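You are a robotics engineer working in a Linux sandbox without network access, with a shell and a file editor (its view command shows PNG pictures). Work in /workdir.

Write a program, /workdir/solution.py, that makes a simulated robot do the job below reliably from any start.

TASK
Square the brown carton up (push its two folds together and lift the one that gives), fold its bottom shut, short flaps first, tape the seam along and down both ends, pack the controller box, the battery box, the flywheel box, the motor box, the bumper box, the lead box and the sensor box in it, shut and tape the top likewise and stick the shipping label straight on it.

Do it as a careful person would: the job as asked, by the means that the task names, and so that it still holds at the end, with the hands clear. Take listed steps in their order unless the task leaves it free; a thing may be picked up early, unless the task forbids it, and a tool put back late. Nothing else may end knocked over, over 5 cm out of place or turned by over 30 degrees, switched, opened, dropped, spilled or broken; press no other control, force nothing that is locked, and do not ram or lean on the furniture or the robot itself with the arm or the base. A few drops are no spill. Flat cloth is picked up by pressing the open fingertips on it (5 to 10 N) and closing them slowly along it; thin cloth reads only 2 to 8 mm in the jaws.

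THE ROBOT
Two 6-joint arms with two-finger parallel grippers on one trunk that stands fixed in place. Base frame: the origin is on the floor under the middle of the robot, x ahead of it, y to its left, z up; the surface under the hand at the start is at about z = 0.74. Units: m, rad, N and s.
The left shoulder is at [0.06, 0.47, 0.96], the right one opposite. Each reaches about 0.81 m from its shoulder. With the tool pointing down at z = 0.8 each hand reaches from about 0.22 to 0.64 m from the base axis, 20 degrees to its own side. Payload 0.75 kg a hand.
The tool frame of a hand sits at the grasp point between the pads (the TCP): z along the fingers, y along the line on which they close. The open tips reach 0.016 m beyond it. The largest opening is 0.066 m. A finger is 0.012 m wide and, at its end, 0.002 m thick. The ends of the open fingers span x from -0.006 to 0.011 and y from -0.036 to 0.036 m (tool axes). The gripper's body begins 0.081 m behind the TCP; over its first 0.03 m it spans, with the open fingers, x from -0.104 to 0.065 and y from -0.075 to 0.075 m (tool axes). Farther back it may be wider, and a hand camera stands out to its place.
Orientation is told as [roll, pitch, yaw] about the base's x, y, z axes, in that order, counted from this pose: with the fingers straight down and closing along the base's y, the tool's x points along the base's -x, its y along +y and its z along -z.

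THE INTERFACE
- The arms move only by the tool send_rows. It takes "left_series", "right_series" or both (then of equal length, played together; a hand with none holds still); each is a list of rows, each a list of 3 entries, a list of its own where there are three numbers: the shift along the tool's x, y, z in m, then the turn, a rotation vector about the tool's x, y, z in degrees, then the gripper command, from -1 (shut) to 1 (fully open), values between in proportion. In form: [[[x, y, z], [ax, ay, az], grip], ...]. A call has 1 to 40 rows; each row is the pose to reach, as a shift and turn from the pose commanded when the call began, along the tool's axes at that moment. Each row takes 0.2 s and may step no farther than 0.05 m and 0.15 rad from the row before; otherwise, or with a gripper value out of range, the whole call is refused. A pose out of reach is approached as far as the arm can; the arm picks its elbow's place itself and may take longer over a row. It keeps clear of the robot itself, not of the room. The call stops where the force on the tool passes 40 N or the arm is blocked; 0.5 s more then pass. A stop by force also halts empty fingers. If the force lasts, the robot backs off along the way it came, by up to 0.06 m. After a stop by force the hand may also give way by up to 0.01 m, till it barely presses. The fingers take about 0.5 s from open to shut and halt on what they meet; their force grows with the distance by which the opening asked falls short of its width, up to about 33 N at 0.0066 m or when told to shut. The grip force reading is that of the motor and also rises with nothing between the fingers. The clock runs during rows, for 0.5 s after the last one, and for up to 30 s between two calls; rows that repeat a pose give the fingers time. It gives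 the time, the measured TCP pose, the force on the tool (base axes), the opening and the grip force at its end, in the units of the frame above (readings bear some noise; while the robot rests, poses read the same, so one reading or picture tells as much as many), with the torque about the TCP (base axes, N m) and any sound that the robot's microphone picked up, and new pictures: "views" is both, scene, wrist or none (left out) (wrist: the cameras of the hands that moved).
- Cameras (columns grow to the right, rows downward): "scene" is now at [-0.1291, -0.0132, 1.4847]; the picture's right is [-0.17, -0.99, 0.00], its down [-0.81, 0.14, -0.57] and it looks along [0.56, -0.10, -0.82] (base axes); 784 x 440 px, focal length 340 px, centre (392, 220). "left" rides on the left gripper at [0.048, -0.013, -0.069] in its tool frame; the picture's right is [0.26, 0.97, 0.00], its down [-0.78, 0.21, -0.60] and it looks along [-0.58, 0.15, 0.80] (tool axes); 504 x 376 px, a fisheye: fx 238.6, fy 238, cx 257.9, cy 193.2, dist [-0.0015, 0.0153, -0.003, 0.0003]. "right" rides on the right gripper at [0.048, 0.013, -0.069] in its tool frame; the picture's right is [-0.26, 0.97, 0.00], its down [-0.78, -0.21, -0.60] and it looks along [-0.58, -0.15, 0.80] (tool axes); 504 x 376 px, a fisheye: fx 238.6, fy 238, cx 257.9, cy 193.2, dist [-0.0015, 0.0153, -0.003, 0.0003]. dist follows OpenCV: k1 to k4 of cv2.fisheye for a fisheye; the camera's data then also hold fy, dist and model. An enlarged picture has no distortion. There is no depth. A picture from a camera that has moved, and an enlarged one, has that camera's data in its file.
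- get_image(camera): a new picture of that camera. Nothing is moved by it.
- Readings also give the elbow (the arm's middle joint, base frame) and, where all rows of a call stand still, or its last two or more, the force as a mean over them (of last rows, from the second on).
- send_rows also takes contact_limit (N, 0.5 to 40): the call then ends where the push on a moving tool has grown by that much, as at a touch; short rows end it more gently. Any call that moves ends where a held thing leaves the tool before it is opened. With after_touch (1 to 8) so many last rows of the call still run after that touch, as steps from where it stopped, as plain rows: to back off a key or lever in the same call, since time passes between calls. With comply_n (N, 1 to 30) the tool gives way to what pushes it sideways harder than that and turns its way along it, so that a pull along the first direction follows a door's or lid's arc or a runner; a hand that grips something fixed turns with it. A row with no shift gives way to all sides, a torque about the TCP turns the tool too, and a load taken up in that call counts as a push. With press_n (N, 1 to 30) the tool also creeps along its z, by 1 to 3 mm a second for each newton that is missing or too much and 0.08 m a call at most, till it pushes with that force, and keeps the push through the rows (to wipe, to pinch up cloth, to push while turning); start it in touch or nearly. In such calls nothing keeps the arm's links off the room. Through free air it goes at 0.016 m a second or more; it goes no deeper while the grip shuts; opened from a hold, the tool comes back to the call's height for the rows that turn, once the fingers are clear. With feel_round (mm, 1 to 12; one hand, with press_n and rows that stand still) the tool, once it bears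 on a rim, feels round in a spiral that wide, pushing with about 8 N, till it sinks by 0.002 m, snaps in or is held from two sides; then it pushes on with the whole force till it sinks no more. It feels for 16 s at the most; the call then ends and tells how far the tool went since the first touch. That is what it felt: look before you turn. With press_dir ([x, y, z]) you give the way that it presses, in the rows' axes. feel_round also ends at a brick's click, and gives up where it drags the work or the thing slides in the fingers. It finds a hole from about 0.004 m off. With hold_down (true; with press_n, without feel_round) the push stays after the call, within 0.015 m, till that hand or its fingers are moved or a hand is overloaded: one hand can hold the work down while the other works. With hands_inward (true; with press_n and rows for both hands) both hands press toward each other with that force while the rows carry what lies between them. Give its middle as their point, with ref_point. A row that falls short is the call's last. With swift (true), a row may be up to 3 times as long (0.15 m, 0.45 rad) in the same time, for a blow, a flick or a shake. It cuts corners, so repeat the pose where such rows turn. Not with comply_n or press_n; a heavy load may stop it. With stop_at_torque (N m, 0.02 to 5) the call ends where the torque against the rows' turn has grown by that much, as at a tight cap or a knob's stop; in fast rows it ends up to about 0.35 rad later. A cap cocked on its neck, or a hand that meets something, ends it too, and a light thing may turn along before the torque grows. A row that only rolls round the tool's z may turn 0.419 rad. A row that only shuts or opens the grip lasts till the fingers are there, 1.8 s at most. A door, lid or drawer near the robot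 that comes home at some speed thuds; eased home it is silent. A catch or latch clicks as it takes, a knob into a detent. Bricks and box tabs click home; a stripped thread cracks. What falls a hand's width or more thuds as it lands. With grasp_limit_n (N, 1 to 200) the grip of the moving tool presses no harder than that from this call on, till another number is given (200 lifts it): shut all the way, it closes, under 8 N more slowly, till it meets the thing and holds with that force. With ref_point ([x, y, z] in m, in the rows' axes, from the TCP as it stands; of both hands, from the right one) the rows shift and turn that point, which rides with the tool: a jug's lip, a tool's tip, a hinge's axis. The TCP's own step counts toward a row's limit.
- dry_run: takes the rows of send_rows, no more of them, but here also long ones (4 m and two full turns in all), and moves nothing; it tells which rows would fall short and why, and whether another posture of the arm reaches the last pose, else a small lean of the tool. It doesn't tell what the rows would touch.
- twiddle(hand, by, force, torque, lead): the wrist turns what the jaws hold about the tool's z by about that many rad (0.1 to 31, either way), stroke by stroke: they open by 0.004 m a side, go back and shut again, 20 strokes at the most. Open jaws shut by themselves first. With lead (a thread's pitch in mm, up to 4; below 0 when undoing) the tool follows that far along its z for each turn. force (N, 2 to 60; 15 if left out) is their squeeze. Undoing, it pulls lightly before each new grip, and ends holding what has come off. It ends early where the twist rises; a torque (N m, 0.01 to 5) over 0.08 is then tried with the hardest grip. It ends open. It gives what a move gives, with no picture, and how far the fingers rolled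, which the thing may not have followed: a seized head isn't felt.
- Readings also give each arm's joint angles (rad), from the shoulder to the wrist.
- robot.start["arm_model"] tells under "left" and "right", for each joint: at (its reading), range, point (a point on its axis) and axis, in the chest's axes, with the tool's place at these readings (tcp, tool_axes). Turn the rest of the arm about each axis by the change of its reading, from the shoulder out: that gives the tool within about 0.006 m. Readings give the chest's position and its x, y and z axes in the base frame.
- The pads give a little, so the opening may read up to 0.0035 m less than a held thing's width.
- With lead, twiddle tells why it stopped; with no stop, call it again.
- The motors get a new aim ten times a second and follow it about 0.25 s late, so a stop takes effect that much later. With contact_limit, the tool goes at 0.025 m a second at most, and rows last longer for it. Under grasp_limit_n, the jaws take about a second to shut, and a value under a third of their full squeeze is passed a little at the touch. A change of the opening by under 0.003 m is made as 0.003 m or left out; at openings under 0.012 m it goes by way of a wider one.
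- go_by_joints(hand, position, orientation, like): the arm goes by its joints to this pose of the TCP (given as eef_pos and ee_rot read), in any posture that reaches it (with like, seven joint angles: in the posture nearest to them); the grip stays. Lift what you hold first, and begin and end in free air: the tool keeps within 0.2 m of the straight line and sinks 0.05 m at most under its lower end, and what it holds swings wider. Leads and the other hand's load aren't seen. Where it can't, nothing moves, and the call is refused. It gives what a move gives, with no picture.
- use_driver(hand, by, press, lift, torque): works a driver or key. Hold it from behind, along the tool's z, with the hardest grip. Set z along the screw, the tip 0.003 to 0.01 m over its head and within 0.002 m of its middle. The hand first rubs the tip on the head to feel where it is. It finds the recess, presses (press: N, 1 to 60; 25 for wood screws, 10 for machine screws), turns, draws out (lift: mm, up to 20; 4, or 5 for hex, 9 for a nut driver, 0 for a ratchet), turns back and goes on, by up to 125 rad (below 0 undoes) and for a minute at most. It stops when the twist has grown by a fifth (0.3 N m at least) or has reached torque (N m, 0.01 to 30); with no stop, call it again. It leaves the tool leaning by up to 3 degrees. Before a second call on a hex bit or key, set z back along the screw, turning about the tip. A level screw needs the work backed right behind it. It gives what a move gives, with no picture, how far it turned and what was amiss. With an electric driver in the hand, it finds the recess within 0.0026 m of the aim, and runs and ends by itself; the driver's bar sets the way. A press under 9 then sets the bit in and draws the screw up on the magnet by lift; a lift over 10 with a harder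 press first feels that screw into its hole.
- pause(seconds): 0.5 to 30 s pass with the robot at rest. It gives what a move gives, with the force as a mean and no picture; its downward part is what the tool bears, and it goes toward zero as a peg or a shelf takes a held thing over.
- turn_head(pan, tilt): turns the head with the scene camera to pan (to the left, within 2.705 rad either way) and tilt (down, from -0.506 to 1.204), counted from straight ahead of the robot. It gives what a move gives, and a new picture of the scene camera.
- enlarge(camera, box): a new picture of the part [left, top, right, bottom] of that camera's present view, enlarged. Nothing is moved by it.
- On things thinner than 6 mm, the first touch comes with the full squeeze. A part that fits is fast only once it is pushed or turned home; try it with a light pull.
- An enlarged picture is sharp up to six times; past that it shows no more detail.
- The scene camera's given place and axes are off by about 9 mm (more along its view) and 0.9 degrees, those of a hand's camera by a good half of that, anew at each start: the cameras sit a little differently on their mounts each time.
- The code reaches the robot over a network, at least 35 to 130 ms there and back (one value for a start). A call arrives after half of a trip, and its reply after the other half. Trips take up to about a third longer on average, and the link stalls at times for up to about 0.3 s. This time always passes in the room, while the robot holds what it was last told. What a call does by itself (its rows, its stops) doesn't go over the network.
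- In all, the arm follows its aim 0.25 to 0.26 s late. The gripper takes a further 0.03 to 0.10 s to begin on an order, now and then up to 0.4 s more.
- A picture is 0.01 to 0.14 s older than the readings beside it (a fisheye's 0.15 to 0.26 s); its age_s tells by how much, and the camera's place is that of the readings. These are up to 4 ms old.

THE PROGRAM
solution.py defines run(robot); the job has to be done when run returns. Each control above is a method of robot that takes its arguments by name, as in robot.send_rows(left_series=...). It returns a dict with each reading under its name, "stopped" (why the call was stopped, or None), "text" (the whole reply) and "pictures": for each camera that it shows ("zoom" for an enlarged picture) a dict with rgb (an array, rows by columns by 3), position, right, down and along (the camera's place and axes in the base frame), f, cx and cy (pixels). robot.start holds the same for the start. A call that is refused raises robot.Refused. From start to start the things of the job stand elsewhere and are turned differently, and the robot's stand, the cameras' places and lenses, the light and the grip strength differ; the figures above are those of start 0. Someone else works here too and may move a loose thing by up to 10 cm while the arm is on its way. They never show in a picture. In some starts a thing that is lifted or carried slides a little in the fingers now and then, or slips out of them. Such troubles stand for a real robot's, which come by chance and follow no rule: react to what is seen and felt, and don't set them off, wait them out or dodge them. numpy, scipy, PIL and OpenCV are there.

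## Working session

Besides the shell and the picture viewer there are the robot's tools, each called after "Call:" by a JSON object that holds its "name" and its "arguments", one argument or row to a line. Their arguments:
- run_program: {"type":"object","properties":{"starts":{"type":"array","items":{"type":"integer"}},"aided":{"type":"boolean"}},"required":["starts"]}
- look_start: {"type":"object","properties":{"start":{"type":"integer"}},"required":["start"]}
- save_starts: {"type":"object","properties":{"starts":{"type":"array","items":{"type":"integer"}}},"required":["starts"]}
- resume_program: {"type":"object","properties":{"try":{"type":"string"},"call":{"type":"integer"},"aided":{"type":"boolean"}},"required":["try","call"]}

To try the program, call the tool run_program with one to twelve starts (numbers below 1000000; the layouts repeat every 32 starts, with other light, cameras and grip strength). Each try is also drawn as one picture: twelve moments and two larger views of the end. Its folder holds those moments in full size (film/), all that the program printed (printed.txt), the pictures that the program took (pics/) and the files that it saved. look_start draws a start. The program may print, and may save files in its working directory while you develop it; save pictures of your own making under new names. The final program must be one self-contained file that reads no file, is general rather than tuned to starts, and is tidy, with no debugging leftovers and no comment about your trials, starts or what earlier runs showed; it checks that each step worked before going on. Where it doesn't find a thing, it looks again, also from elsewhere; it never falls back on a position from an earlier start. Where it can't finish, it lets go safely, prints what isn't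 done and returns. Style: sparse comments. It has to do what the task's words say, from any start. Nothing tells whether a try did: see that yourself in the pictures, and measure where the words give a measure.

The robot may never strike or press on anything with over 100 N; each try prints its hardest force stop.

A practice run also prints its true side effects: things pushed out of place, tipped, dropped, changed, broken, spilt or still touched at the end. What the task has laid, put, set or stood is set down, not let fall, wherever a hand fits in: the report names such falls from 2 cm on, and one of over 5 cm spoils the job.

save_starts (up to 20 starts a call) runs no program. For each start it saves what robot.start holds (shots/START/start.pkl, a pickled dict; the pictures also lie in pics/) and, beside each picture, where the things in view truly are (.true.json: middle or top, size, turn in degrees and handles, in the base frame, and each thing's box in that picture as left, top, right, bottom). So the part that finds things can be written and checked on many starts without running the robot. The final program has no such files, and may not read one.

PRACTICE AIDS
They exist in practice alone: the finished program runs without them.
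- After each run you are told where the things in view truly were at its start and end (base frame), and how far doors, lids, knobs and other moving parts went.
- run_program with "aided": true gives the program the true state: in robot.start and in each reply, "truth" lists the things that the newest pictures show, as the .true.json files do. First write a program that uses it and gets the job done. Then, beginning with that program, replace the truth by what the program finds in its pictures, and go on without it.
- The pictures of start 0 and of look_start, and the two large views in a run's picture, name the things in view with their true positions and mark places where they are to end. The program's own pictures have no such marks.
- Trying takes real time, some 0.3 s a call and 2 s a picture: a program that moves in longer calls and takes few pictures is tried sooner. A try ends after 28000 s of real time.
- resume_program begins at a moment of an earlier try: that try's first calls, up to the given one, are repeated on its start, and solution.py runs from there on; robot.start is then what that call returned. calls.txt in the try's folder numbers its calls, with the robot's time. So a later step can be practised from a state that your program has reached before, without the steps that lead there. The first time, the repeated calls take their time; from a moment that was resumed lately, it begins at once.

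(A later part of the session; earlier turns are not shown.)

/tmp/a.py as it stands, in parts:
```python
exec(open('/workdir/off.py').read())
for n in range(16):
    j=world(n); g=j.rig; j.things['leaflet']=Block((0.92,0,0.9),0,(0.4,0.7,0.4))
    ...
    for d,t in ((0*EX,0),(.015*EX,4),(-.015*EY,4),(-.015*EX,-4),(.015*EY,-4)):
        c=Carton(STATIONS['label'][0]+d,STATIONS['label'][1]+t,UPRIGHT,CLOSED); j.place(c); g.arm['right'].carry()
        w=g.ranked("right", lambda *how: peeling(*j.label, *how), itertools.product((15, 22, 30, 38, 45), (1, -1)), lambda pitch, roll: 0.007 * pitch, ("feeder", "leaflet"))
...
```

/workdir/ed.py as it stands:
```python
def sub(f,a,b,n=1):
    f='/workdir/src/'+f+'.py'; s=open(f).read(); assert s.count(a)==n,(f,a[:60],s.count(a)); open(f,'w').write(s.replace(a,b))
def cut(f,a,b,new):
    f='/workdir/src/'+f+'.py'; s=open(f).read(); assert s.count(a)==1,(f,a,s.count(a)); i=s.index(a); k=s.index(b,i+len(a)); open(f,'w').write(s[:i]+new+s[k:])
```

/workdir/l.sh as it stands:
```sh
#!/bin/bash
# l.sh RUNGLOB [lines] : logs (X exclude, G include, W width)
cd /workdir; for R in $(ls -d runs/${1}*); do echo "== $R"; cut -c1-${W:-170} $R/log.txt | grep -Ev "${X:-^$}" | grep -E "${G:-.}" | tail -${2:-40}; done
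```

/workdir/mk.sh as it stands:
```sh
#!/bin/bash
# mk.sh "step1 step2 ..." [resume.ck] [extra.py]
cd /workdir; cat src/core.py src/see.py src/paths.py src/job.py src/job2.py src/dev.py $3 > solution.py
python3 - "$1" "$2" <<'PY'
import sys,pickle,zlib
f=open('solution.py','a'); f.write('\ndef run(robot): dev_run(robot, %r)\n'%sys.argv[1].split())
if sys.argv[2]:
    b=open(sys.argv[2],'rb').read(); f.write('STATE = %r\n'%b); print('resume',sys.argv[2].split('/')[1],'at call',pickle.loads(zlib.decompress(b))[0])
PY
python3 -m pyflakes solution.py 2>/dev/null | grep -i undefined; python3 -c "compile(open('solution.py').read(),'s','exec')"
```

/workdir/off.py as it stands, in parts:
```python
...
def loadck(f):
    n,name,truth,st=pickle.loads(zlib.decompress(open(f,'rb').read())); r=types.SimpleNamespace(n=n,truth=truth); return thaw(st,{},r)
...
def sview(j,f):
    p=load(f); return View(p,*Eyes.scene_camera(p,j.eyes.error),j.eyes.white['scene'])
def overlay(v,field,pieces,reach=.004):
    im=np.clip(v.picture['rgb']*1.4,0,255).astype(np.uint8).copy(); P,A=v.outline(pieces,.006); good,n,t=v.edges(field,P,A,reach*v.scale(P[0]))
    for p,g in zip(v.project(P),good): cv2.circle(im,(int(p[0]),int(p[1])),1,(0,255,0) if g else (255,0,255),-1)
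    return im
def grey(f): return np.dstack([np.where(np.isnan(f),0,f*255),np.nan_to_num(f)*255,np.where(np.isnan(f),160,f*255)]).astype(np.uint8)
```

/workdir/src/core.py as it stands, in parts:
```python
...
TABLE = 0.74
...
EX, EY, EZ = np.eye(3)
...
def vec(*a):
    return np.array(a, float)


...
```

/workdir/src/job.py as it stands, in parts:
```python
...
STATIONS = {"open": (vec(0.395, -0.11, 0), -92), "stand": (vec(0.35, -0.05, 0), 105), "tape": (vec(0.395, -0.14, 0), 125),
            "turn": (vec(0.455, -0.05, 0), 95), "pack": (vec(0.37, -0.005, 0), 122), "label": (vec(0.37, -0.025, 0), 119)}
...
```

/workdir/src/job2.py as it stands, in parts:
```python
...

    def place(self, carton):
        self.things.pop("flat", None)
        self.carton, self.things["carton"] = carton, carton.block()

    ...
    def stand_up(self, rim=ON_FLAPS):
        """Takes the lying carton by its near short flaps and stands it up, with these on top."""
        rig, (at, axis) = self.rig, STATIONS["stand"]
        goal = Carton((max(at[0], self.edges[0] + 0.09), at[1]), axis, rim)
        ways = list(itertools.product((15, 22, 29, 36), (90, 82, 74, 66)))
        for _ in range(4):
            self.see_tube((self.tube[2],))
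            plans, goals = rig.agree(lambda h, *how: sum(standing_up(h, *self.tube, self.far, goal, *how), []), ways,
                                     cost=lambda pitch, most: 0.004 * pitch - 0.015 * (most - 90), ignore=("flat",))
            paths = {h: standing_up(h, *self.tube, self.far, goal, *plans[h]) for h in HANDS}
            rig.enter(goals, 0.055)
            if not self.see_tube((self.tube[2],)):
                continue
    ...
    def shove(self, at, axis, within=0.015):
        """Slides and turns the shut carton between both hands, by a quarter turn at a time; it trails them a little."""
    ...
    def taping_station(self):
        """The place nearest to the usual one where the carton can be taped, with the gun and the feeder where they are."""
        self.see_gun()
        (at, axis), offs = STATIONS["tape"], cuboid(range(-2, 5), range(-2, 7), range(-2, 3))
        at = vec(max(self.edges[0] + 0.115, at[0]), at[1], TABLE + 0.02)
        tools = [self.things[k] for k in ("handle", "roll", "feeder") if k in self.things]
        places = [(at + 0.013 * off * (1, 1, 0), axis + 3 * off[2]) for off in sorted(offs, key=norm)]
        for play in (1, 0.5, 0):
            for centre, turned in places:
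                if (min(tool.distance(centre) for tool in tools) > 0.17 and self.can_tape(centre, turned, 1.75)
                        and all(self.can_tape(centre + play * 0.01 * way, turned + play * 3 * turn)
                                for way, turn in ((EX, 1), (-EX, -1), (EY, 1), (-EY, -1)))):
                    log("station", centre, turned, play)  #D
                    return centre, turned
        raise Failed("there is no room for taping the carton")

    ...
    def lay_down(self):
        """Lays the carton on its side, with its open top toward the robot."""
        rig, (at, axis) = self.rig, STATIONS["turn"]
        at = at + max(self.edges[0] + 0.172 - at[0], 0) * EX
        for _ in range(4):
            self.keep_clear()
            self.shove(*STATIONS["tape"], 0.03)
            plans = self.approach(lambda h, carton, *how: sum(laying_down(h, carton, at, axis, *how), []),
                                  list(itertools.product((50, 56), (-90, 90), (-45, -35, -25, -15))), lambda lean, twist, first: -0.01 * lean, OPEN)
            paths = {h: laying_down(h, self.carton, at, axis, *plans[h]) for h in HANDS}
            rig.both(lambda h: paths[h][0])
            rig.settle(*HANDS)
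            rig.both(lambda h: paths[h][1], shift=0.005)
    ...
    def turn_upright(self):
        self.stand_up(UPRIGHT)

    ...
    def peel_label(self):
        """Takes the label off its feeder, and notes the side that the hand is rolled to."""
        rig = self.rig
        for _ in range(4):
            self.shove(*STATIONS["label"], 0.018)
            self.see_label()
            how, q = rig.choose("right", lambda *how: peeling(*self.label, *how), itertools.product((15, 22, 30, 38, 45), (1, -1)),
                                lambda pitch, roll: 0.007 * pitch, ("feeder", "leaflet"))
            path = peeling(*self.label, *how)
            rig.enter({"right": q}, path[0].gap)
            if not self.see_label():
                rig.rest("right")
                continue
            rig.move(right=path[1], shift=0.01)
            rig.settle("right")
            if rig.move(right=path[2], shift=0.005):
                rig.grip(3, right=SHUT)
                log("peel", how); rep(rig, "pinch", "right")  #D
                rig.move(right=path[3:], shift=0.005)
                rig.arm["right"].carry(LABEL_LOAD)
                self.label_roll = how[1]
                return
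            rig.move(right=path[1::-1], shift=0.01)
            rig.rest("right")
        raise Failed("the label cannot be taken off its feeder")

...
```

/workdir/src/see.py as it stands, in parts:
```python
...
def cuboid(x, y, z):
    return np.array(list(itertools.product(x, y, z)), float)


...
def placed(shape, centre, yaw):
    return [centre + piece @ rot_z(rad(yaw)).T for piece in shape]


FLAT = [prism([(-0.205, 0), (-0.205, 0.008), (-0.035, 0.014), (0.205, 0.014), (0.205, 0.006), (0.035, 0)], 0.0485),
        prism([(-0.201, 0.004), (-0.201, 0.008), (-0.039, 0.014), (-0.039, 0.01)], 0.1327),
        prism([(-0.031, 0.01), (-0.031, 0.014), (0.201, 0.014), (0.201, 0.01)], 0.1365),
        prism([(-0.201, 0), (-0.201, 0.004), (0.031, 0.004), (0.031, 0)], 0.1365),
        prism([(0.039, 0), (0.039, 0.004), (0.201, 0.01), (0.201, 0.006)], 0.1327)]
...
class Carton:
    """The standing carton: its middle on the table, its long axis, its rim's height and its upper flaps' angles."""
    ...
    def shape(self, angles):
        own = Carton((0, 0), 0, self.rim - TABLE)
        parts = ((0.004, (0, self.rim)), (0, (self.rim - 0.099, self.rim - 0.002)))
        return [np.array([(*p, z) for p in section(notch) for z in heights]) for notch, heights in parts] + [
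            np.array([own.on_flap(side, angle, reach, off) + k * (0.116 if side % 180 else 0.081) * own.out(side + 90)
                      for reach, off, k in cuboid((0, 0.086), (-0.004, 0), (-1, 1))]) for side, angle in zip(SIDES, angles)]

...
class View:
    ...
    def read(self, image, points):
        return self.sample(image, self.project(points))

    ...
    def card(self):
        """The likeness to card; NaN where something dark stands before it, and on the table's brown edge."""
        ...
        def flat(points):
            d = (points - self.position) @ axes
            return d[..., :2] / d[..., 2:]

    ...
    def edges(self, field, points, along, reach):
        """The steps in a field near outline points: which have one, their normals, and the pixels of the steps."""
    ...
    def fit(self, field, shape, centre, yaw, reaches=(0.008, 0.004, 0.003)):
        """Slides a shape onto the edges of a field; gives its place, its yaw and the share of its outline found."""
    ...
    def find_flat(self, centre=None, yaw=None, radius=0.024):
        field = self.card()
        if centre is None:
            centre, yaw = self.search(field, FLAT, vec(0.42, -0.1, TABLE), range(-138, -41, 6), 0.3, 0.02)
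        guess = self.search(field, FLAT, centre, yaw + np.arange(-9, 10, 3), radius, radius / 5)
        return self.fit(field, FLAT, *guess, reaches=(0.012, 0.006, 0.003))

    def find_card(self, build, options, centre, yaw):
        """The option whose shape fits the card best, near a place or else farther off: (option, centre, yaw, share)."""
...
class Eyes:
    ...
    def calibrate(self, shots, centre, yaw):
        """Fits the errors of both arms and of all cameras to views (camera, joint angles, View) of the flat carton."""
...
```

```bash
cd /workdir; cat > /tmp/e.py <<'E'
from ed import *
sub('job2','''            self.shove(*STATIONS["label"], 0.018)
''','''            self.shove(*self.station("label", 0.11), 0.018)
''')
sub('job2','''        (at, axis), offs = STATIONS["tape"], cuboid(range(-2, 5), range(-2, 7), range(-2, 3))
        at = vec(max(self.edges[0] + 0.115, at[0]), at[1], TABLE + 0.02)
''','''        (at, axis), offs = self.station("tape", 0.115), cuboid(range(-2, 5), range(-2, 7), range(-2, 3))
''')
sub('job2','''        rig, (at, axis) = self.rig, STATIONS["stand"]
        goal = Carton((max(at[0], self.edges[0] + 0.09), at[1]), axis, rim)
''','''        rig, goal = self.rig, Carton(*self.station("stand", 0.09), rim)
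''')
sub('job2','''        rig, (at, axis) = self.rig, STATIONS["turn"]
        at = at + max(self.edges[0] + 0.172 - at[0], 0) * EX
''','''        rig, (at, axis) = self.rig, self.station("turn", 0.172)
''')
sub('job2','''    def place(self, carton):''','''    def station(self, name, inset):
        """A place for the carton, at least so far from the table's near edge."""
        at, axis = STATIONS[name]
        return vec(max(at[0], self.edges[0] + inset), at[1], TABLE), axis

    def place(self, carton):''')
E
python3 /tmp/e.py; sed -n '/^def laying_down/,/^def /p' src/paths.py | grep -n "centre\|at" | head; sed -i "s/Carton(STATIONS\['label'\]\[0\]+d/Carton(j.station('label',.11)[0]+d/; s/range(16)/(6,7,13,12,10)/" /tmp/a.py; python3 /tmp/a.py 2>&1 | grep -v Warn | sed 's/np.float64//g'; ./mk.sh "$(cat ALL)"; grep -c . /tmp/rl.txt; grep -E "FAIL|SLIDE" /tmp/rl.txt | cut -c1-330
```

```text
1:def laying_down(h, carton, centre, axis, lean, twist, first):
3:    at a slant, so that its flaps' edge stays behind on the table and tips it the rest of the way."""
4:    start = carton.at(0, 0.069) * (1, 1, 0)
10:        pad = start + share * (centre + short * heading(axis + NEAR) - start) * (1, 1, 0) + (TABLE + height) * EZ + (0.124 + off) * outward
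11:        return tip_at(pad - np.sign(R[:, 1] @ outward) * OPEN / 2 * R[:, 1], R, OPEN, -force * outward)
6 [ 0.405 -0.14 ] ((125.0), 1) 0s (15, -1) 3 1.9 | (15, -1) 3 1.8 | (15, -1) 3 1.8 | (15, -1) 3 1.9 | (15, -1) 3 1.9
7 [ 0.405 -0.127] ((125.0), 1) 0s (15, 1) 3 1.9 | (15, 1) 3 1.8 | (15, 1) 3 1.8 | (15, -1) 3 1.9 | (15, -1) 3 1.9
13 [ 0.405 -0.14 ] ((125.0), 1) 0s (22, -1) 3 1.9 | (22, -1) 3 1.8 | (22, -1) 3 1.8 | (22, -1) 3 1.9 | (22, -1) 3 1.9
12 [ 0.395 -0.14 ] ((125.0), 1) 0s (15, -1) 3 1.8 | (15, 1) 3 1.8 | (15, 1) 3 1.8 | (15, -1) 3 1.9 | (15, -1) 3 1.9
10 [ 0.395 -0.14 ] ((125.0), 1) 0s (15, 1) 3 1.8 | (15, 1) 3 1.8 | (15, 1) 3 1.8 | (15, 1) 3 1.9 | (15, 1) 3 1.9
53
```

Call:
{"name": "run_program", "arguments": {
  "starts": [7,8,9,10,11,12],
  "aided": true
}}

```text
start 7: the program ran to its end; ended at 1420 s after 646 calls; force stops 1, the hardest at 40 N; side effects: none; picture: runs/109_start7/film.png
truly, at the start (base frame, m): controller box middle [0.527, 0.411, 0.752], turned 75.0 degrees; brown carton inside top [0.422, 0.045, 0.828], turned -90.0 degrees; battery box middle [0.318, 0.339, 0.756], turned -110.0 degrees; flywheel box middle [0.687, 0.157, 0.75], turned -78.0 degrees; motor box middle [0.431, 0.338, 0.759], turned -42.0 degrees; bumper box middle [0.568, 0.209, 0.754], turned 19.0 degrees; lead box middle [0.658, -0.143, 0.753], turned -175.0 degrees; sensor box middle [0.439, 0.256, 0.751], turned -141.0 degrees; shipping label middle [0.717, -0.24, 0.815], turned -90.0 degrees; brown carton back bottom flap middle [0.373, -0.125, 0.752], turned to 0.0 degrees (shut 90.0, open 0.0); brown carton back wall middle [0.467, -0.125, 0.752], turned to 178.0 degrees (shut 90.0, open 0.0); brown carton front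 bottom flap middle [0.373, 0.045, 0.742], turned to 0.0 degrees (shut 90.0, open 0.0); brown carton left bottom flap middle [0.377, 0.08, 0.749], turned to 0.0 degrees (shut 90.0, open 0.0); brown carton left wall middle [0.467, 0.08, 0.749], turned to 2.0 degrees (shut 90.0, open 0.0); brown carton back top flap middle [0.561, -0.125, 0.752], turned to 0.0 degrees (shut 90.0, open 0.0); brown carton front top flap middle [0.561, 0.045, 0.742], turned to 0.0 degrees (shut 90.0, open 0.0)
truly, at the end (base frame, m): brown carton middle [0.293, -0.057, 0.792], turned 121.0 degrees; controller box middle [0.544, 0.379, 0.752], turned 77.0 degrees; battery box middle [0.318, 0.339, 0.756], turned -110.0 degrees; flywheel box middle [0.655, 0.215, 0.75], turned -78.0 degrees; motor box middle [0.431, 0.338, 0.759], turned -42.0 degrees; bumper box middle [0.568, 0.209, 0.754], turned 19.0 degrees; lead box middle [0.48, 0.529, 0.753], turned -180.0 degrees; sensor box middle [0.374, 0.527, 0.751], turned -89.0 degrees; shipping label middle [0.717, -0.24, 0.815], turned -90.0 degrees; red tape gun middle [0.48, -0.351, 0.769], turned 6.0 degrees
truly, parts that move: brown carton back bottom flap turns from 90 (shut) to 0 (open) degrees: 0 at the start, 0 to 90.4 on the way, 90 at the end; brown carton back wall turns from 90 (shut) to 0 (open) degrees: 178 at the start, 45 to 178 on the way, 88 at the end; brown carton front bottom flap turns from 90 (shut) to 0 (open) degrees: 0 at the start, -0.1 to 90.4 on the way, 90.2 at the end; brown carton left bottom flap turns from 90 (shut) to 0 (open) degrees: 0 at the start, -1.2 to 153.7 on the way, 90 at the end; brown carton left wall turns from 90 (shut) to 0 (open) degrees: 2 at the start, 2 to 93.6 on the way, 92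 at the end; brown carton back top flap turns from 90 (shut) to 0 (open) degrees: 0 at the start, -1 to 0 on the way, -0.9 at the end; brown carton front top flap turns from 90 (shut) to 0 (open) degrees: 0 at the start, -0.3 to 1.2 on the way, 0.3 at the end; brown carton left top flap turns from 90 (shut) to 0 (open) degrees: 0 at the start, -0.5 to 1.2 on the way, 0.4 at the end

start 8: the program ran to its end; ended at 2031 s after 1062 calls; force stops 0; side effects: none; picture: runs/109_start8/film.png
truly, at the start (base frame, m): brown carton middle [0.365, -0.118, 0.742], turned -72.0 degrees; controller box middle [0.596, -0.043, 0.752], turned 27.0 degrees; brown carton inside top [0.323, -0.132, 0.828], turned -72.0 degrees; battery box middle [0.331, 0.246, 0.756], turned 76.0 degrees; flywheel box middle [0.443, 0.294, 0.75], turned 127.0 degrees; motor box middle [0.373, 0.143, 0.759], turned 74.0 degrees; bumper box middle [0.573, 0.184, 0.754], turned -94.0 degrees; lead box middle [0.538, 0.058, 0.753], turned -88.0 degrees; sensor box middle [0.618, 0.277, 0.751], turned 21.0 degrees; shipping label middle [0.748, -0.349, 0.815], turned -96.0 degrees; brown carton back wall middle [0.419, -0.279, 0.752], turned to 178.0 degrees (shut 90.0, open 0.0); brown carton back top flap middle [0.508, -0.25, 0.752], turned to 0.0 degrees (shut 90.0, open 0.0); brown carton back bottom flap middle [0.33, -0.309, 0.752], turned to 0.0 degrees (shut 90.0, open 0.0); brown carton left top flap middle [0.439, -0.056, 0.749], turned to 0.0 degrees (shut 90.0, open 0.0); brown carton left wall middle [0.354, -0.085, 0.749], turned to 2.0 degrees (shut 90.0, open 0.0); brown carton front top flap middle [0.454, -0.088, 0.742], turned to 0.0 degrees (shut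 90.0, open 0.0)
truly, at the end (base frame, m): brown carton middle [0.468, -0.096, 0.792], turned -54.0 degrees; shipping label middle [0.748, -0.349, 0.815], turned -96.0 degrees; red tape gun middle [0.657, -0.452, 0.789], turned 128.0 degrees; brown carton right top flap middle [0.445, -0.207, 0.839], turned to 89.9 degrees (shut 90.0, open 0.0); brown carton right wall middle [0.469, -0.243, 0.792], turned to 92.0 degrees (shut 90.0, open 0.0); brown carton back top flap middle [0.36, -0.168, 0.843], turned to 90.1 degrees (shut 90.0, open 0.0)
truly, parts that move: brown carton back wall turns from 90 (shut) to 0 (open) degrees: 178 at the start, 45 to 178 on the way, 88 at the end; brown carton back top flap turns from 90 (shut) to 0 (open) degrees: 0 at the start, -0.7 to 90.3 on the way, 90.1 at the end; brown carton back bottom flap turns from 90 (shut) to 0 (open) degrees: 0 at the start, -0.7 to 90.4 on the way, 90 at the end; brown carton left top flap turns from 90 (shut) to 0 (open) degrees: 0 at the start, -1.1 to 101.1 on the way, 89.9 at the end; brown carton left wall turns from 90 (shut) to 0 (open) degrees: 2 at the start, 2 to 94.7 on the way, 92 at the end; brown carton front top flap turns from 90 (shut) to 0 (open) degrees: 0 at the start, -0.5 to 90.3 on the way, 90.2 at the end; brown carton front bottom flap turns from 90 (shut) to 0 (open) degrees: 0 at the start, -0.2 to 90.4 on the way, 90 at the end; brown carton left bottom flap turns from 90 (shut) to 0 (open) degrees: 0 at the start, -1.8 to 153.9 on the way, 89.7 at the end

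start 9: the program ran to its end; ended at 1467 s after 750 calls; force stops 0; side effects: none; picture: runs/109_start9/film.png
truly, at the start (base frame, m): brown carton middle [0.319, 0.164, 0.742], turned -85.0 degrees; controller box middle [0.518, 0.5, 0.752], turned 121.0 degrees; brown carton inside top [0.274, 0.159, 0.828], turned -85.0 degrees; battery box middle [0.389, 0.356, 0.756], turned 129.0 degrees; flywheel box middle [0.526, 0.343, 0.75], turned -22.0 degrees; motor box middle [0.411, 0.508, 0.759], turned -99.0 degrees; bumper box middle [0.552, 0.252, 0.754], turned 54.0 degrees; lead box middle [0.531, 0.135, 0.753], turned -45.0 degrees; sensor box middle [0.287, 0.433, 0.751], turned 73.0 degrees; shipping label middle [0.706, -0.189, 0.815], turned -83.0 degrees; brown carton back bottom flap middle [0.241, -0.014, 0.752], turned to 0.0 degrees (shut 90.0, open 0.0); brown carton back wall middle [0.335, -0.005, 0.752], turned to 178.0 degrees (shut 90.0, open 0.0); brown carton front bottom flap middle [0.225, 0.155, 0.742], turned to 0.0 degrees (shut 90.0, open 0.0); brown carton back top flap middle [0.428, 0.003, 0.752], turned to 0.0 degrees (shut 90.0, open 0.0); brown carton left bottom flap middle [0.226, 0.19, 0.749], turned to 0.0 degrees (shut 90.0, open 0.0); brown carton left wall middle [0.315, 0.199, 0.749], turned to 2.0 degrees (shut 90.0, open 0.0)
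truly, at the end (base frame, m): brown carton middle [0.334, -0.137, 0.792], turned 126.0 degrees; controller box middle [0.45, -0.147, 0.759], turned 125.0 degrees; battery box middle [0.451, -0.146, 0.787], turned 126.0 degrees; flywheel box middle [0.406, -0.086, 0.754], turned -55.0 degrees; motor box middle [0.407, -0.085, 0.783], turned -145.0 degrees; bumper box middle [0.365, -0.026, 0.761], turned 125.0 degrees; lead box middle [0.364, -0.026, 0.788], turned -55.0 degrees; sensor box middle [0.406, -0.086, 0.813], turned 34.0 degrees; shipping label middle [0.706, -0.189, 0.815], turned -83.0 degrees; red tape gun middle [0.466, -0.325, 0.769], turned -10.0 degrees; brown carton left top flap middle [0.477, -0.188, 0.882], turned to -0.2 degrees (shut 90.0, open 0.0)
truly, parts that move: brown carton back bottom flap turns from 90 (shut) to 0 (open) degrees: 0 at the start, -0.2 to 90.4 on the way, 90 at the end; brown carton back wall turns from 90 (shut) to 0 (open) degrees: 178 at the start, 45 to 178 on the way, 87.9 at the end; brown carton front bottom flap turns from 90 (shut) to 0 (open) degrees: 0 at the start, 0 to 90.4 on the way, 90 at the end; brown carton back top flap turns from 90 (shut) to 0 (open) degrees: 0 at the start, 0 to 0.3 on the way, 0 at the end; brown carton left bottom flap turns from 90 (shut) to 0 (open) degrees: 0 at the start, -1.5 to 153.8 on the way, 89.8 at the end; brown carton left wall turns from 90 (shut) to 0 (open) degrees: 2 at the start, 2 to 135 on the way, 92.1 at the end; brown carton left top flap turns from 90 (shut) to 0 (open) degrees: 0 at the start, -0.2 to 1.8 on the way, -0.2 at the end; brown carton front top flap turns from 90 (shut) to 0 (open) degrees: 0 at the start, 0 to 2.2 on the way, 0.5 at the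 end

start 10: the program ran to its end; ended at 1979 s after 988 calls; force stops 0; side effects: none; picture: runs/109_start10/film.png
truly, at the start (base frame, m): controller box middle [0.331, 0.225, 0.752], turned 4.0 degrees; brown carton inside top [0.303, -0.098, 0.828], turned -88.0 degrees; battery box middle [0.578, 0.265, 0.756], turned -28.0 degrees; flywheel box middle [0.529, 0.17, 0.75], turned 3.0 degrees; motor box middle [0.449, 0.078, 0.759], turned 107.0 degrees; bumper box middle [0.642, 0.117, 0.754], turned -50.0 degrees; lead box middle [0.639, -0.069, 0.753], turned 34.0 degrees; sensor box middle [0.345, 0.116, 0.751], turned 118.0 degrees; shipping label middle [0.708, -0.419, 0.815], turned -99.0 degrees; brown carton left wall middle [0.346, -0.062, 0.749], turned to 2.0 degrees (shut 90.0, open 0.0); brown carton left bottom flap middle [0.257, -0.064, 0.749], turned to 0.0 degrees (shut 90.0, open 0.0); brown carton front bottom flap middle [0.254, -0.1, 0.742], turned to 0.0 degrees (shut 90.0, open 0.0); brown carton back wall middle [0.353, -0.267, 0.752], turned to 178.0 degrees (shut 90.0, open 0.0); brown carton left top flap middle [0.436, -0.059, 0.749], turned to 0.0 degrees (shut 90.0, open 0.0); brown carton front top flap middle [0.441, -0.094, 0.742], turned to 0.0 degrees (shut 90.0, open 0.0); brown carton back bottom flap middle [0.259, -0.269, 0.752], turned to 0.0 degrees (shut 90.0, open 0.0)
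truly, at the end (base frame, m): brown carton middle [0.453, 0.008, 0.792], turned -64.0 degrees; controller box middle [0.341, 0.039, 0.759], turned -65.0 degrees; brown carton inside top [0.375, -0.03, 0.748], turned -64.0 degrees; battery box middle [0.342, 0.036, 0.787], turned 114.0 degrees; flywheel box middle [0.371, -0.031, 0.753], turned 114.0 degrees; motor box middle [0.375, -0.031, 0.782], turned 116.0 degrees; bumper box middle [0.404, -0.097, 0.761], turned -65.0 degrees; lead box middle [0.402, -0.096, 0.788], turned -66.0 degrees; sensor box middle [0.375, -0.034, 0.812], turned -155.0 degrees; shipping label middle [0.409, -0.007, 0.845], turned 25.0 degrees; red tape gun middle [0.457, -0.502, 0.769], turned -2.0 degrees
truly, parts that move: brown carton left wall turns from 90 (shut) to 0 (open) degrees: 2 at the start, 2 to 95.9 on the way, 92 at the end; brown carton left bottom flap turns from 90 (shut) to 0 (open) degrees: 0 at the start, -0.1 to 154.2 on the way, 89.7 at the end; brown carton front bottom flap turns from 90 (shut) to 0 (open) degrees: 0 at the start, -0.1 to 90.4 on the way, 90 at the end; brown carton back wall turns from 90 (shut) to 0 (open) degrees: 178 at the start, 45 to 178 on the way, 88 at the end; brown carton left top flap turns from 90 (shut) to 0 (open) degrees: 0 at the start, -0.5 to 105.3 on the way, 89.9 at the end; brown carton front top flap turns from 90 (shut) to 0 (open) degrees: 0 at the start, -0.6 to 90.3 on the way, 90.2 at the end; brown carton back bottom flap turns from 90 (shut) to 0 (open) degrees: 0 at the start, -0.1 to 90.4 on the way, 90 at the end; brown carton back top flap turns from 90 (shut) to 0 (open) degrees: 0 at the start, -1 to 90.3 on the way, 89.9 at the end

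start 11: the program ran to its end; ended at 2123 s after 1102 calls; force stops 0; side effects: none; picture: runs/109_start11/film.png
truly, at the start (base frame, m): brown carton middle [0.417, -0.005, 0.742], turned -90.0 degrees; controller box middle [0.618, 0.136, 0.752], turned -88.0 degrees; brown carton inside top [0.372, -0.005, 0.828], turned -90.0 degrees; battery box middle [0.414, 0.182, 0.756], turned -91.0 degrees; flywheel box middle [0.65, 0.247, 0.75], turned -83.0 degrees; motor box middle [0.296, 0.331, 0.759], turned 24.0 degrees; bumper box middle [0.417, 0.359, 0.754], turned -29.0 degrees; lead box middle [0.632, -0.101, 0.753], turned 69.0 degrees; sensor box middle [0.54, 0.175, 0.751], turned -18.0 degrees; shipping label middle [0.667, -0.29, 0.815], turned -90.0 degrees; brown carton back bottom flap middle [0.323, -0.175, 0.752], turned to 0.0 degrees (shut 90.0, open 0.0); brown carton back wall middle [0.417, -0.175, 0.752], turned to 178.0 degrees (shut 90.0, open 0.0); brown carton front bottom flap middle [0.323, -0.005, 0.742], turned to 0.0 degrees (shut 90.0, open 0.0); brown carton left bottom flap middle [0.327, 0.03, 0.749], turned to 0.0 degrees (shut 90.0, open 0.0); brown carton left wall middle [0.417, 0.03, 0.749], turned to 2.0 degrees (shut 90.0, open 0.0); brown carton back top flap middle [0.511, -0.175, 0.752], turned to 0.0 degrees (shut 90.0, open 0.0)
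truly, at the end (base frame, m): brown carton middle [0.446, 0.007, 0.792], turned -63.0 degrees; controller box middle [0.334, 0.038, 0.759], turned 114.0 degrees; brown carton inside top [0.368, -0.032, 0.748], turned -63.0 degrees; battery box middle [0.334, 0.032, 0.787], turned 113.0 degrees; flywheel box middle [0.363, -0.034, 0.753], turned -67.0 degrees; motor box middle [0.366, -0.032, 0.782], turned 115.0 degrees; lead box middle [0.4, -0.101, 0.788], turned -65.0 degrees; sensor box middle [0.365, -0.035, 0.812], turned -155.0 degrees; shipping label middle [0.403, -0.009, 0.845], turned 26.0 degrees; red tape gun middle [0.434, -0.386, 0.769], turned 7.0 degrees
truly, parts that move: brown carton back bottom flap turns from 90 (shut) to 0 (open) degrees: 0 at the start, 0 to 90.4 on the way, 90 at the end; brown carton back wall turns from 90 (shut) to 0 (open) degrees: 178 at the start, 45 to 178 on the way, 88 at the end; brown carton front bottom flap turns from 90 (shut) to 0 (open) degrees: 0 at the start, -0.1 to 90.4 on the way, 90 at the end; brown carton left bottom flap turns from 90 (shut) to 0 (open) degrees: 0 at the start, 0 to 154.1 on the way, 89.7 at the end; brown carton left wall turns from 90 (shut) to 0 (open) degrees: 2 at the start, 2 to 135 on the way, 92 at the end; brown carton back top flap turns from 90 (shut) to 0 (open) degrees: 0 at the start, -0.5 to 90.3 on the way, 89.9 at the end; brown carton left top flap turns from 90 (shut) to 0 (open) degrees: 0 at the start, -0.1 to 100.8 on the way, 89.9 at the end; brown carton front top flap turns from 90 (shut) to 0 (open) degrees: 0 at the start, -0.1 to 90.3 on the way, 90.2 at the end

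start 12: the program ran to its end; ended at 179 s after 70 calls; force stops 0; side effects: none; picture: runs/109_start12/film.png
truly, at the start (base frame, m): brown carton middle [0.347, -0.011, 0.742], turned -89.0 degrees; controller box middle [0.389, 0.16, 0.752], turned 178.0 degrees; brown carton inside top [0.303, -0.012, 0.828], turned -89.0 degrees; battery box middle [0.449, 0.338, 0.756], turned 148.0 degrees; flywheel box middle [0.52, 0.179, 0.75], turned -84.0 degrees; motor box middle [0.343, 0.261, 0.759], turned 109.0 degrees; bumper box middle [0.431, 0.246, 0.754], turned -18.0 degrees; lead box middle [0.551, -0.069, 0.753], turned 31.0 degrees; sensor box middle [0.627, 0.172, 0.751], turned -112.0 degrees; shipping label middle [0.668, -0.261, 0.815], turned -90.0 degrees; brown carton left wall middle [0.347, 0.024, 0.749], turned to 2.0 degrees (shut 90.0, open 0.0); brown carton back wall middle [0.35, -0.181, 0.752], turned to 178.0 degrees (shut 90.0, open 0.0); brown carton front bottom flap middle [0.254, -0.013, 0.742], turned to 0.0 degrees (shut 90.0, open 0.0); brown carton front top flap middle [0.441, -0.01, 0.742], turned to 0.0 degrees (shut 90.0, open 0.0); brown carton left bottom flap middle [0.257, 0.023, 0.749], turned to 0.0 degrees (shut 90.0, open 0.0); brown carton left top flap middle [0.437, 0.025, 0.749], turned to 0.0 degrees (shut 90.0, open 0.0)
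truly, at the end (base frame, m): brown carton middle [0.347, -0.011, 0.742], turned -89.0 degrees; controller box middle [0.389, 0.16, 0.752], turned 178.0 degrees; brown carton inside top [0.303, -0.012, 0.828], turned -89.0 degrees; battery box middle [0.449, 0.338, 0.756], turned 148.0 degrees; flywheel box middle [0.52, 0.179, 0.75], turned -84.0 degrees; motor box middle [0.343, 0.261, 0.759], turned 109.0 degrees; bumper box middle [0.431, 0.246, 0.754], turned -18.0 degrees; lead box middle [0.551, -0.069, 0.753], turned 31.0 degrees; sensor box middle [0.627, 0.172, 0.751], turned -112.0 degrees; shipping label middle [0.668, -0.261, 0.815], turned -90.0 degrees; red tape gun middle [0.422, -0.397, 0.769], turned 18.0 degrees
truly, parts that move: brown carton left wall turns from 90 (shut) to 0 (open) degrees: 2 at the start, 2 to 2 on the way, 2 at the end; brown carton back wall turns from 90 (shut) to 0 (open) degrees: 178 at the start, 178 to 178 on the way, 178 at the end; brown carton front bottom flap turns from 90 (shut) to 0 (open) degrees: 0 at the start, 0 to 0 on the way, 0 at the end; brown carton front top flap turns from 90 (shut) to 0 (open) degrees: 0 at the start, 0 to 0 on the way, 0 at the end; brown carton left bottom flap turns from 90 (shut) to 0 (open) degrees: 0 at the start, 0 to 0 on the way, 0 at the end; brown carton left top flap turns from 90 (shut) to 0 (open) degrees: 0 at the start, 0 to 0 on the way, 0 at the end; brown carton back bottom flap turns from 90 (shut) to 0 (open) degrees: 0 at the start, 0 to 0 on the way, 0 at the end; brown carton back top flap turns from 90 (shut) to 0 (open) degrees: 0 at the start, 0 to 0 on the way, 0 at the end
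```

```bash
cd /workdir; W=150 G='FAIL|STOP|DONE' ./l.sh 109 5; W=150 X='^  flap|^   roll|^   see|lowered' ./l.sh 109_start7 16; W=170 ./l.sh 109_start12 6;  W=150 ./l.sh 109_start9 7
```

```text
== runs/109_start10
DONE
== runs/109_start11
   #513 send_rows STOP stopped in row 6 (left hand): the held thing left the tool; the commanded pose is now the measured one
   #701 send_rows STOP stopped in row 13 (left hand): the held thing left the tool; the commanded pose is now the measured one
   #956 send_rows STOP stopped in row 7 (right hand): the held thing left the tool; the commanded pose is now the measured one
DONE
== runs/109_start12
FAIL #60 survey:1343>note_flat:1354 Failed('the flat carton is not to be seen')
FAIL #66 survey:1343>note_flat:1354 Failed('the flat carton is not to be seen')
== runs/109_start7
   #196 send_rows STOP stopped in row 21 (left hand): the force on the tool passed its limit at 40 N (the readings are from after the stop); th
   #510 send_rows STOP stopped in row 6 (left hand): the held thing left the tool; the commanded pose is now the measured one
FAIL #592 pack:2243>pack_box:2235>stow:2201 Failed('the carton does not stay in its place')
FAIL #642 pack:2241>drag:1807 Failed('the carton cannot be brought to its place')
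== runs/109_start8
   #78 send_rows STOP stopped in row 6 (left hand): the held thing left the tool; the commanded pose is now the measured one
   #155 send_rows STOP stopped in row 10 (right hand): the held thing left the tool; the commanded pose is now the measured one
   #974 send_rows STOP stopped in row 30 (right hand): the held thing left the tool; the commanded pose is now the measured one
FAIL #1001 tape_top:2143>tape_half:2129>put_gun:2016>take_gun:1978>see_gun:1928>search_table:1384 Failed('the tape gun is not to be seen')
FAIL #1039 tape_top:2143>tape_half:2116>put_gun:2016>take_gun:1978>see_gun:1928>search_table:1384 Failed('the tape gun is not to be seen')
== runs/109_start9
FAIL #731 tape_top:2143>tape_half:2119>close_top:2286>fold_top:2266>approach:1840>agree:515 Failed('the two hands find no posture for their work')
FAIL #740 tape_top:2143>tape_half:2119>close_top:2286>fold_top:2266>approach:1840>agree:515 Failed('the two hands find no posture for their work')
== runs/109_start7
FAIL #592 pack:2243>pack_box:2235>stow:2201 Failed('the carton does not stay in its place')
   carton [ 0.383 -0.012] 119 (0, 0, 0, 0) share 0.75 err [14. -1.] -3 tilt None bb90 bw88 fb90 lb90 lw92 rb90 rw92
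   carton [ 0.385 -0.01 ] 115 (0, 0, 0, 0) share 0.76 err [16.  1.] -7 tilt None bb90 bw88 fb90 lb90 lw92 rb90 rw92
   carton [ 0.385 -0.01 ] 115 (0, 0, 0, 0) share 0.77 err [16.  1.] -7 tilt None bb90 bw88 fb90 lb90 lw92 rb90 rw92
   carton [ 0.385 -0.01 ] 115 (0, 0, 0, 0) share 0.77 err [16.  1.] -7 tilt None bb90 bw88 fb90 lb90 lw92 rb90 rw92
drag (0, 0, 1)
pinch #619 t=1367 r tip[ 0.304 -0.047  0.893] e[-2.  0. -2.] r[-0.  0. -0.] F[-1. -1.  6.] w2.5
   carton [ 0.383 -0.012] 118 (0, 0, 0, 0) share 0.74 err [14. -1.] -3 tilt None bb90 bw88 fb90 lb90 lw92 rb90 rw92
   carton [ 0.384 -0.011] 115 (0, 0, 0, 0) share 0.76 err [15.  0.] -6 tilt None bb90 bw88 fb90 lb90 lw92 rb90 rw92
   carton [ 0.384 -0.011] 115 (0, 0, 0, 0) share 0.76 err [15.  0.] -6 tilt None bb90 bw88 fb90 lb90 lw92 rb90 rw92
   carton [ 0.384 -0.011] 115 (0, 0, 0, 0) share 0.78 err [15.  0.] -6 tilt None bb90 bw88 fb90 lb90 lw92 rb90 rw92
drag (0, 0, 1)
pinch #634 t=1392 r tip[ 0.303 -0.048  0.895] e[-2. -0. -0.] r[-0.  0. -0.] F[-0. -0.  6.] w2.5
   carton [ 0.382 -0.012] 118 (0, 0, 0, 0) share 0.75 err [14. -1.] -3 tilt None bb90 bw88 fb90 lb90 lw92 rb90 rw92
   carton [ 0.383 -0.011] 115 (0, 0, 0, 0) share 0.77 err [15.  0.] -6 tilt None bb90 bw88 fb90 lb90 lw92 rb90 rw92
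FAIL #642 pack:2241>drag:1807 Failed('the carton cannot be brought to its place')
== runs/109_start12
cal res 0.1 [0.56 0.51 0.52 0.6  0.53 0.54 0.55 0.57 0.52 0.74 0.53 0.53 0.44 0.67 0.59 0.75 0.52]
CK calibrate #58 t=159
FAIL #60 survey:1343>note_flat:1354 Failed('the flat carton is not to be seen')
FAIL #66 survey:1343>note_flat:1354 Failed('the flat carton is not to be seen')
== runs/109_start9
   carton [ 0.411 -0.087] 126 (0, 0, 0, 0) share 0.76 err [ 7. -1.] 0 tilt None bb90 bw88 fb90 lb90 lw92 rb90 rw92
   carton [ 0.411 -0.087] 126 (0, 0, 0, 0) share 0.75 err [ 7. -1.] 0 tilt None bb90 bw88 fb90 lb90 lw92 rb90 rw92
   gun share 1.00 (array([8., 6.]), 1)
station [ 0.408 -0.088  0.74 ] 125.0 1
   carton [ 0.411 -0.087] 126 (0, 0, 0, 0) share 0.76 err [ 7. -1.] 0 tilt None bb90 bw88 fb90 lb90 lw92 rb90 rw92
   carton [ 0.411 -0.087] 126 (0, 0, 0, 0) share 0.76 err [ 7. -1.] 0 tilt None bb90 bw88 fb90 lb90 lw92 rb90 rw92
FAIL #740 tape_top:2143>tape_half:2119>close_top:2286>fold_top:2266>approach:1840>agree:515 Failed('the two hands find no posture for their work')
```

```bash
cd /workdir; ls runs/109_start12/pics | tail -4; ls runs/109_start7/pics | tail -3;  ls runs/109_start8/pics | grep scene | tail -3; sed -n '/^class View/,/    def find_box/p' src/see.py | head -150
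```

```text
086_scene.json
086_scene.png
087_zoom.json
087_zoom.png
696_zoom.png
699_zoom.json
699_zoom.png
084_scene.png
230_scene.json
230_scene.png
class View:
    """A picture, where its camera truly was, and its colours relative to the table's."""

    def __init__(self, picture, position=None, axes=None, white=None, brink=None):
        self.picture, self.brink = picture, brink
        self.position = picture["position"] if position is None else position
        self.axes = camera_axes(picture) if axes is None else axes
        self.rgb = cv2.GaussianBlur(picture["rgb"].astype(np.float32), (0, 0), 0.8) + 4
        self.white = self.table_colour() if white is None else white
        tint = self.rgb / self.white
        top = tint.max(-1)
        self.hue = -np.diff(tint, axis=-1) / top[..., None]
        pale = top[(norm(self.hue) < 0.06) & (top > 0.45)]
        self.light = top / (np.percentile(pale, 70) if pale.size > 0.05 * top.size else 1)

    def project(self, points):
        pic, d = self.picture, (points - self.position) @ self.axes
        if pic.get("model") == "fisheye":
            r = norm(d[..., :2]) + 1e-12
            t = np.arctan2(r, d[..., 2])
            scale = t * np.polyval([*pic["dist"][::-1], 1], t * t) / r
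        else:
            scale = 1 / np.maximum(d[..., 2], 1e-3)
        return d[..., :2] * scale[..., None] * (pic["f"], pic.get("fy", pic["f"])) + (pic["cx"], pic["cy"])

    def point(self, pixel, z):
        """Where the ray of a pixel comes to the height z."""
        pic = self.picture
        d = (pixel - vec(pic["cx"], pic["cy"])) / pic["f"] + 1e-9
        ray = self.axes @ vec(*d, norm(d) / np.tan(norm(d)) if pic.get("model") == "fisheye" else 1)
        return self.position + ray * (z - self.position[2]) / ray[2]

    def scale(self, point):
        return self.picture["f"] / norm(point - self.position)

    @staticmethod
    def sample(image, pixels, outside=np.nan):
        return map_coordinates(image, [pixels[..., 1] - 0.5, pixels[..., 0] - 0.5], order=1, cval=outside)

    def read(self, image, points):
        return self.sample(image, self.project(points))

    def table_colour(self):
        points = cuboid(np.linspace(0.3, 0.68, 30), np.linspace(-0.6, 0.4, 60), (TABLE,))
        colours = np.stack([self.read(self.rgb[..., k], points) for k in range(3)], -1)
        colours = colours[np.isfinite(colours[:, 0])]
        return np.median(colours[colours.min(1) > np.percentile(colours.min(1), 75)], 0)

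    def likeness(self, hue):
        """How much each pixel has of a hue, from 0 to 1; None stands for black."""
        if hue is None:
            return np.clip((0.68 - self.light) / 0.3, 0, 1) * np.clip((0.2 - norm(self.hue)) / 0.06, 0, 1)
        hue = np.array(hue, np.float32)
        share = self.hue @ hue / (hue @ hue)
        off = norm(self.hue - share[..., None] * hue) / (0.035 + 0.075 * norm(hue))
        fits = np.clip(2 - off, 0, 1) * np.clip((1.7 - share) / 0.25, 0, 1) * np.clip((self.light - 0.14) / 0.06, 0, 1)
        return np.clip(share, 0, 1) * fits

    def box_field(self, name):
        """The likeness to a box's colour. Card passes for a pale orange, which is left out."""
        field = self.likeness(BOXES[name][1])
        return cv2.dilate(np.clip((field - 0.62) / 0.22, 0, 1), np.ones((3, 3), np.uint8)) if name == "bumper" else field

    def card(self):
        """The likeness to card; NaN where something dark stands before it, and on the table's brown edge."""
        dark = (self.light < 0.3) & (norm(self.hue) < 0.15)
        dark = cv2.morphologyEx(dark.astype(np.uint8), cv2.MORPH_OPEN, np.ones((9, 9), np.uint8))
        if self.brink is not None:
            (a, b, c), pic = self.brink @ camera_axes(self.picture), self.picture
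            rows, columns = np.indices(dark.shape)
            dark[a * (columns - pic["cx"]) + b * (rows - pic["cy"]) + c * pic["f"] < 0] = 1
        return np.where(cv2.dilate(dark, np.ones((5, 5), np.uint8)), np.float32("nan"), self.likeness(CARD))

    def outline(self, pieces, spacing=0.005):
        """Points on the silhouette of convex pieces, and its direction at each."""
        axes = frame(np.vstack(pieces).mean(0) - self.position, x=EY)

        def flat(points):
            d = (points - self.position) @ axes
            return d[..., :2] / d[..., 2:]

        rings = [v[cv2.convexHull(flat(v).astype(np.float32) * 1000, returnPoints=False)[:, 0]] for v in pieces]
        found = []
        for ring in rings:
            for a, b in zip(ring, np.roll(ring, -1, 0)):
                n = int(round(norm(b - a) / spacing))
                found += [np.r_[a + (b - a) * (k + 0.5) / n, unit(b - a)] for k in range(n)]
        points, along = np.hsplit(np.array(found), 2)
        beside = flat(points) + 0.002 * unit(flat(points + 0.001 * along) - flat(points))[:, ::-1] * (1, -1)
        keep = np.ones(len(points), bool)
        for ring in rings:
            a = flat(ring)
            outward = (np.roll(a, -1, 0) - a)[:, ::-1] * (1, -1)
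            keep &= ((beside[:, None] - a) * outward).sum(-1).max(1) > 0
        return points[keep], along[keep]

    def normals(self, points, along):
        pixels = self.project(points)
        return pixels, unit(self.project(points + 0.001 * along) - pixels)[:, ::-1] * (1, -1)

    def edges(self, field, points, along, reach):
        """The steps in a field near outline points: which have one, their normals, and the pixels of the steps."""
        pixels, normal = self.normals(points, along)
        offsets = np.arange(-np.ceil(reach) - 4, np.ceil(reach) + 4.1, 0.5)
        profile = self.sample(field, pixels[:, None] + normal[:, None] * offsets[:, None])
        total = np.cumsum(np.nan_to_num(profile), 1)
        step = (2 * total[:, 6:-6] - total[:, :-12] - total[:, 12:]) / 6
        step[np.isnan(profile[:, :-12] + profile[:, 12:])] = 0
        offsets = offsets[6:-6] + 0.25
        best = np.argmax((step * (1 - 0.25 * np.abs(offsets) / offsets.max()))[:, 1:-1], 1) + 1
        a, b, c = (step[np.arange(len(step)), best + k] for k in (-1, 0, 1))
        at = offsets[best] + 0.25 * np.clip((a - c) / np.minimum(a - 2 * b + c, -1e-6), -2, 2)
        return (b > 0.33) & (b >= a - 0.01) & (b >= c - 0.01), normal, pixels + normal * at[:, None]

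    def search(self, field, shape, centre, yaws, radius, step):
        """The place on a grid round the centre, and the yaw, at which a shape's outline has the most contrast."""
        grid = np.arange(-radius, radius + step / 2, step)
        shifts, width = cuboid(grid, grid, (0,)), max(2.0, 0.8 * step * self.scale(centre))
        field, best = cv2.GaussianBlur(np.nan_to_num(field), (0, 0), width / 2), (-9.0,)
        for yaw in yaws:
            points, along = self.outline(placed(shape, centre, yaw), max(0.006, 1.2 * step))
            normal, pixels = self.normals(points, along)[1] * width, self.project(points + shifts[:, None])
            score = np.nan_to_num(self.sample(field, pixels - normal) - self.sample(field, pixels + normal)).mean(1)
            best = max(best, (score.max(), centre + shifts[score.argmax()], yaw), key=lambda b: b[0])
        return best[1:]

    def fit(self, field, shape, centre, yaw, reaches=(0.008, 0.004, 0.003)):
        """Slides a shape onto the edges of a field; gives its place, its yaw and the share of its outline found."""
        scale, share = self.scale(centre), 0.0
        for reach in reaches:
            points, along = self.outline(placed(shape, centre, yaw), 0.003)
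            good, normal, target = self.edges(field, points, along, reach * scale)
            if good.sum() < 12:
                return centre, yaw, 0.0

            def misfit(x):
                moved = centre + vec(x[0], x[1], 0) + (points[good] - centre) @ rot_z(x[2]).T
                return np.r_[((self.project(moved) - target[good]) * normal[good]).sum(1) / scale / reach, x * (3, 3, 0.3)]

            result = least_squares(misfit, np.zeros(3), loss="cauchy", f_scale=0.3, x_scale=(1, 1, 10))
            if norm(result.x[:2]) > 0.005 + 2 * reach:
                return centre, yaw, 0.0
            centre, yaw = centre + vec(*result.x[:2], 0), yaw + np.degrees(result.x[2])
            visible = max(np.isfinite(self.read(field, points)).sum(), 0.6 * len(points))
            share = np.clip(2 - 2 * np.abs(result.fun[:-3]), 0, 1).sum() / visible
        return centre, yaw, share

    def blobs(self, field, area, z):
        """Middles of the patches of a field that are about as large as an area, the largest first."""
        size = 1 + 2 * int(0.005 * self.scale(vec(0.45, 0, TABLE)))
```

```bash
cd /workdir; grep -n "^CARD" src/see.py; sed -n '/    def find_flat/,/    def find_gun/p' src/see.py; cat > /tmp/a.py <<'E'
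exec(open('/workdir/off.py').read())
j=loadck('runs/109_start12/calibrate.ck'); v=sview(j,'runs/109_start12/pics/087_zoom.png'); f=v.card()
print(v.white, v.find_flat(), j.flat)
c=j.flat[0]; print([v.read(v.hue[...,k],np.array([c,c+.05*EX,c-.15*EY])).round(3) for k in (0,1)], v.read(v.light,np.array([c])))
a=np.hstack([overlay(v,f,placed(FLAT,*j.flat)) if 'FLAT' in globals() else v.picture['rgb'],grey(f)])
j=loadck('runs/109_start7/turn_upright.ck'); v=sview(j,'runs/109_start7/pics/699_zoom.png'); f=v.card()
r=v.find_card(j.carton.shape,[(0,0,0,0)],vec(.383,-.011,TABLE),115); print(r); r2=v.find_card(j.carton.shape,[(0,0,0,0)],vec(.378,-.011,TABLE),121); print(r2, v.fit(f,j.carton.shape((0,0,0,0)),vec(.378,-.011,TABLE),121))
b=np.hstack([overlay(v,f,placed(j.carton.shape((0,0,0,0)),r[1],r[2])),grey(f)])
w=max(a.shape[1],b.shape[1]); im=np.vstack([np.pad(x,((0,0),(0,w-x.shape[1]),(0,0))) for x in (a,b)]); cv2.imwrite('/tmp/o.png',cv2.resize(im,None,fx=1200/w,fy=1200/w,interpolation=cv2.INTER_AREA)[...,::-1])
E
python3 /tmp/a.py
```

```text
15:CARD, RED = (0.19, 0.215), (0.62, 0.04)
    def find_flat(self, centre=None, yaw=None, radius=0.024):
        field = self.card()
        if centre is None:
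            centre, yaw = self.search(field, FLAT, vec(0.42, -0.1, TABLE), range(-138, -41, 6), 0.3, 0.02)
        guess = self.search(field, FLAT, centre, yaw + np.arange(-9, 10, 3), radius, radius / 5)
        return self.fit(field, FLAT, *guess, reaches=(0.012, 0.006, 0.003))

    def find_card(self, build, options, centre, yaw):
        """The option whose shape fits the card best, near a place or else farther off: (option, centre, yaw, share)."""
        field, best = self.card(), (None, centre, yaw, 0.0)
        for wide in (False, True):
            for option in options:
                shape = build(option)
                guess = self.search(field, shape, centre, yaw + np.arange(-40, 41, 10), 0.144, 0.016) if wide else (centre, yaw)
                guess = self.search(field, shape, guess[0], guess[1] + np.arange(-8, 9, 4), 0.024, 0.006)
                best = max(best, (option, *self.fit(field, shape, *guess, reaches=(0.012, 0.007))), key=lambda b: b[3])
            if best[3] > 0.45:
                break
        return best

    def find_gun(self):
[211.134 200.136 187.682] (array([ 0.35 , -0.097,  0.74 ]), np.float64(-89.06654342948956), np.float64(0.7069701614166595)) (array([ 0.349, -0.097,  0.74 ]), np.float64(-89.20875051396878))
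[array([0.194, 0.19 , 0.192], dtype=float32), array([0.21 , 0.206, 0.215], dtype=float32)] [0.742]
((0, 0, 0, 0), array([ 0.383, -0.011,  0.74 ]), np.float64(115.28730378144613), np.float64(0.6591592171747269))
((0, 0, 0, 0), array([ 0.383, -0.011,  0.74 ]), np.float64(115.28234578750953), np.float64(0.6473383667823346)) (array([ 0.384, -0.011,  0.74 ]), np.float64(115.12746212865308), np.float64(0.546137174814215))
```

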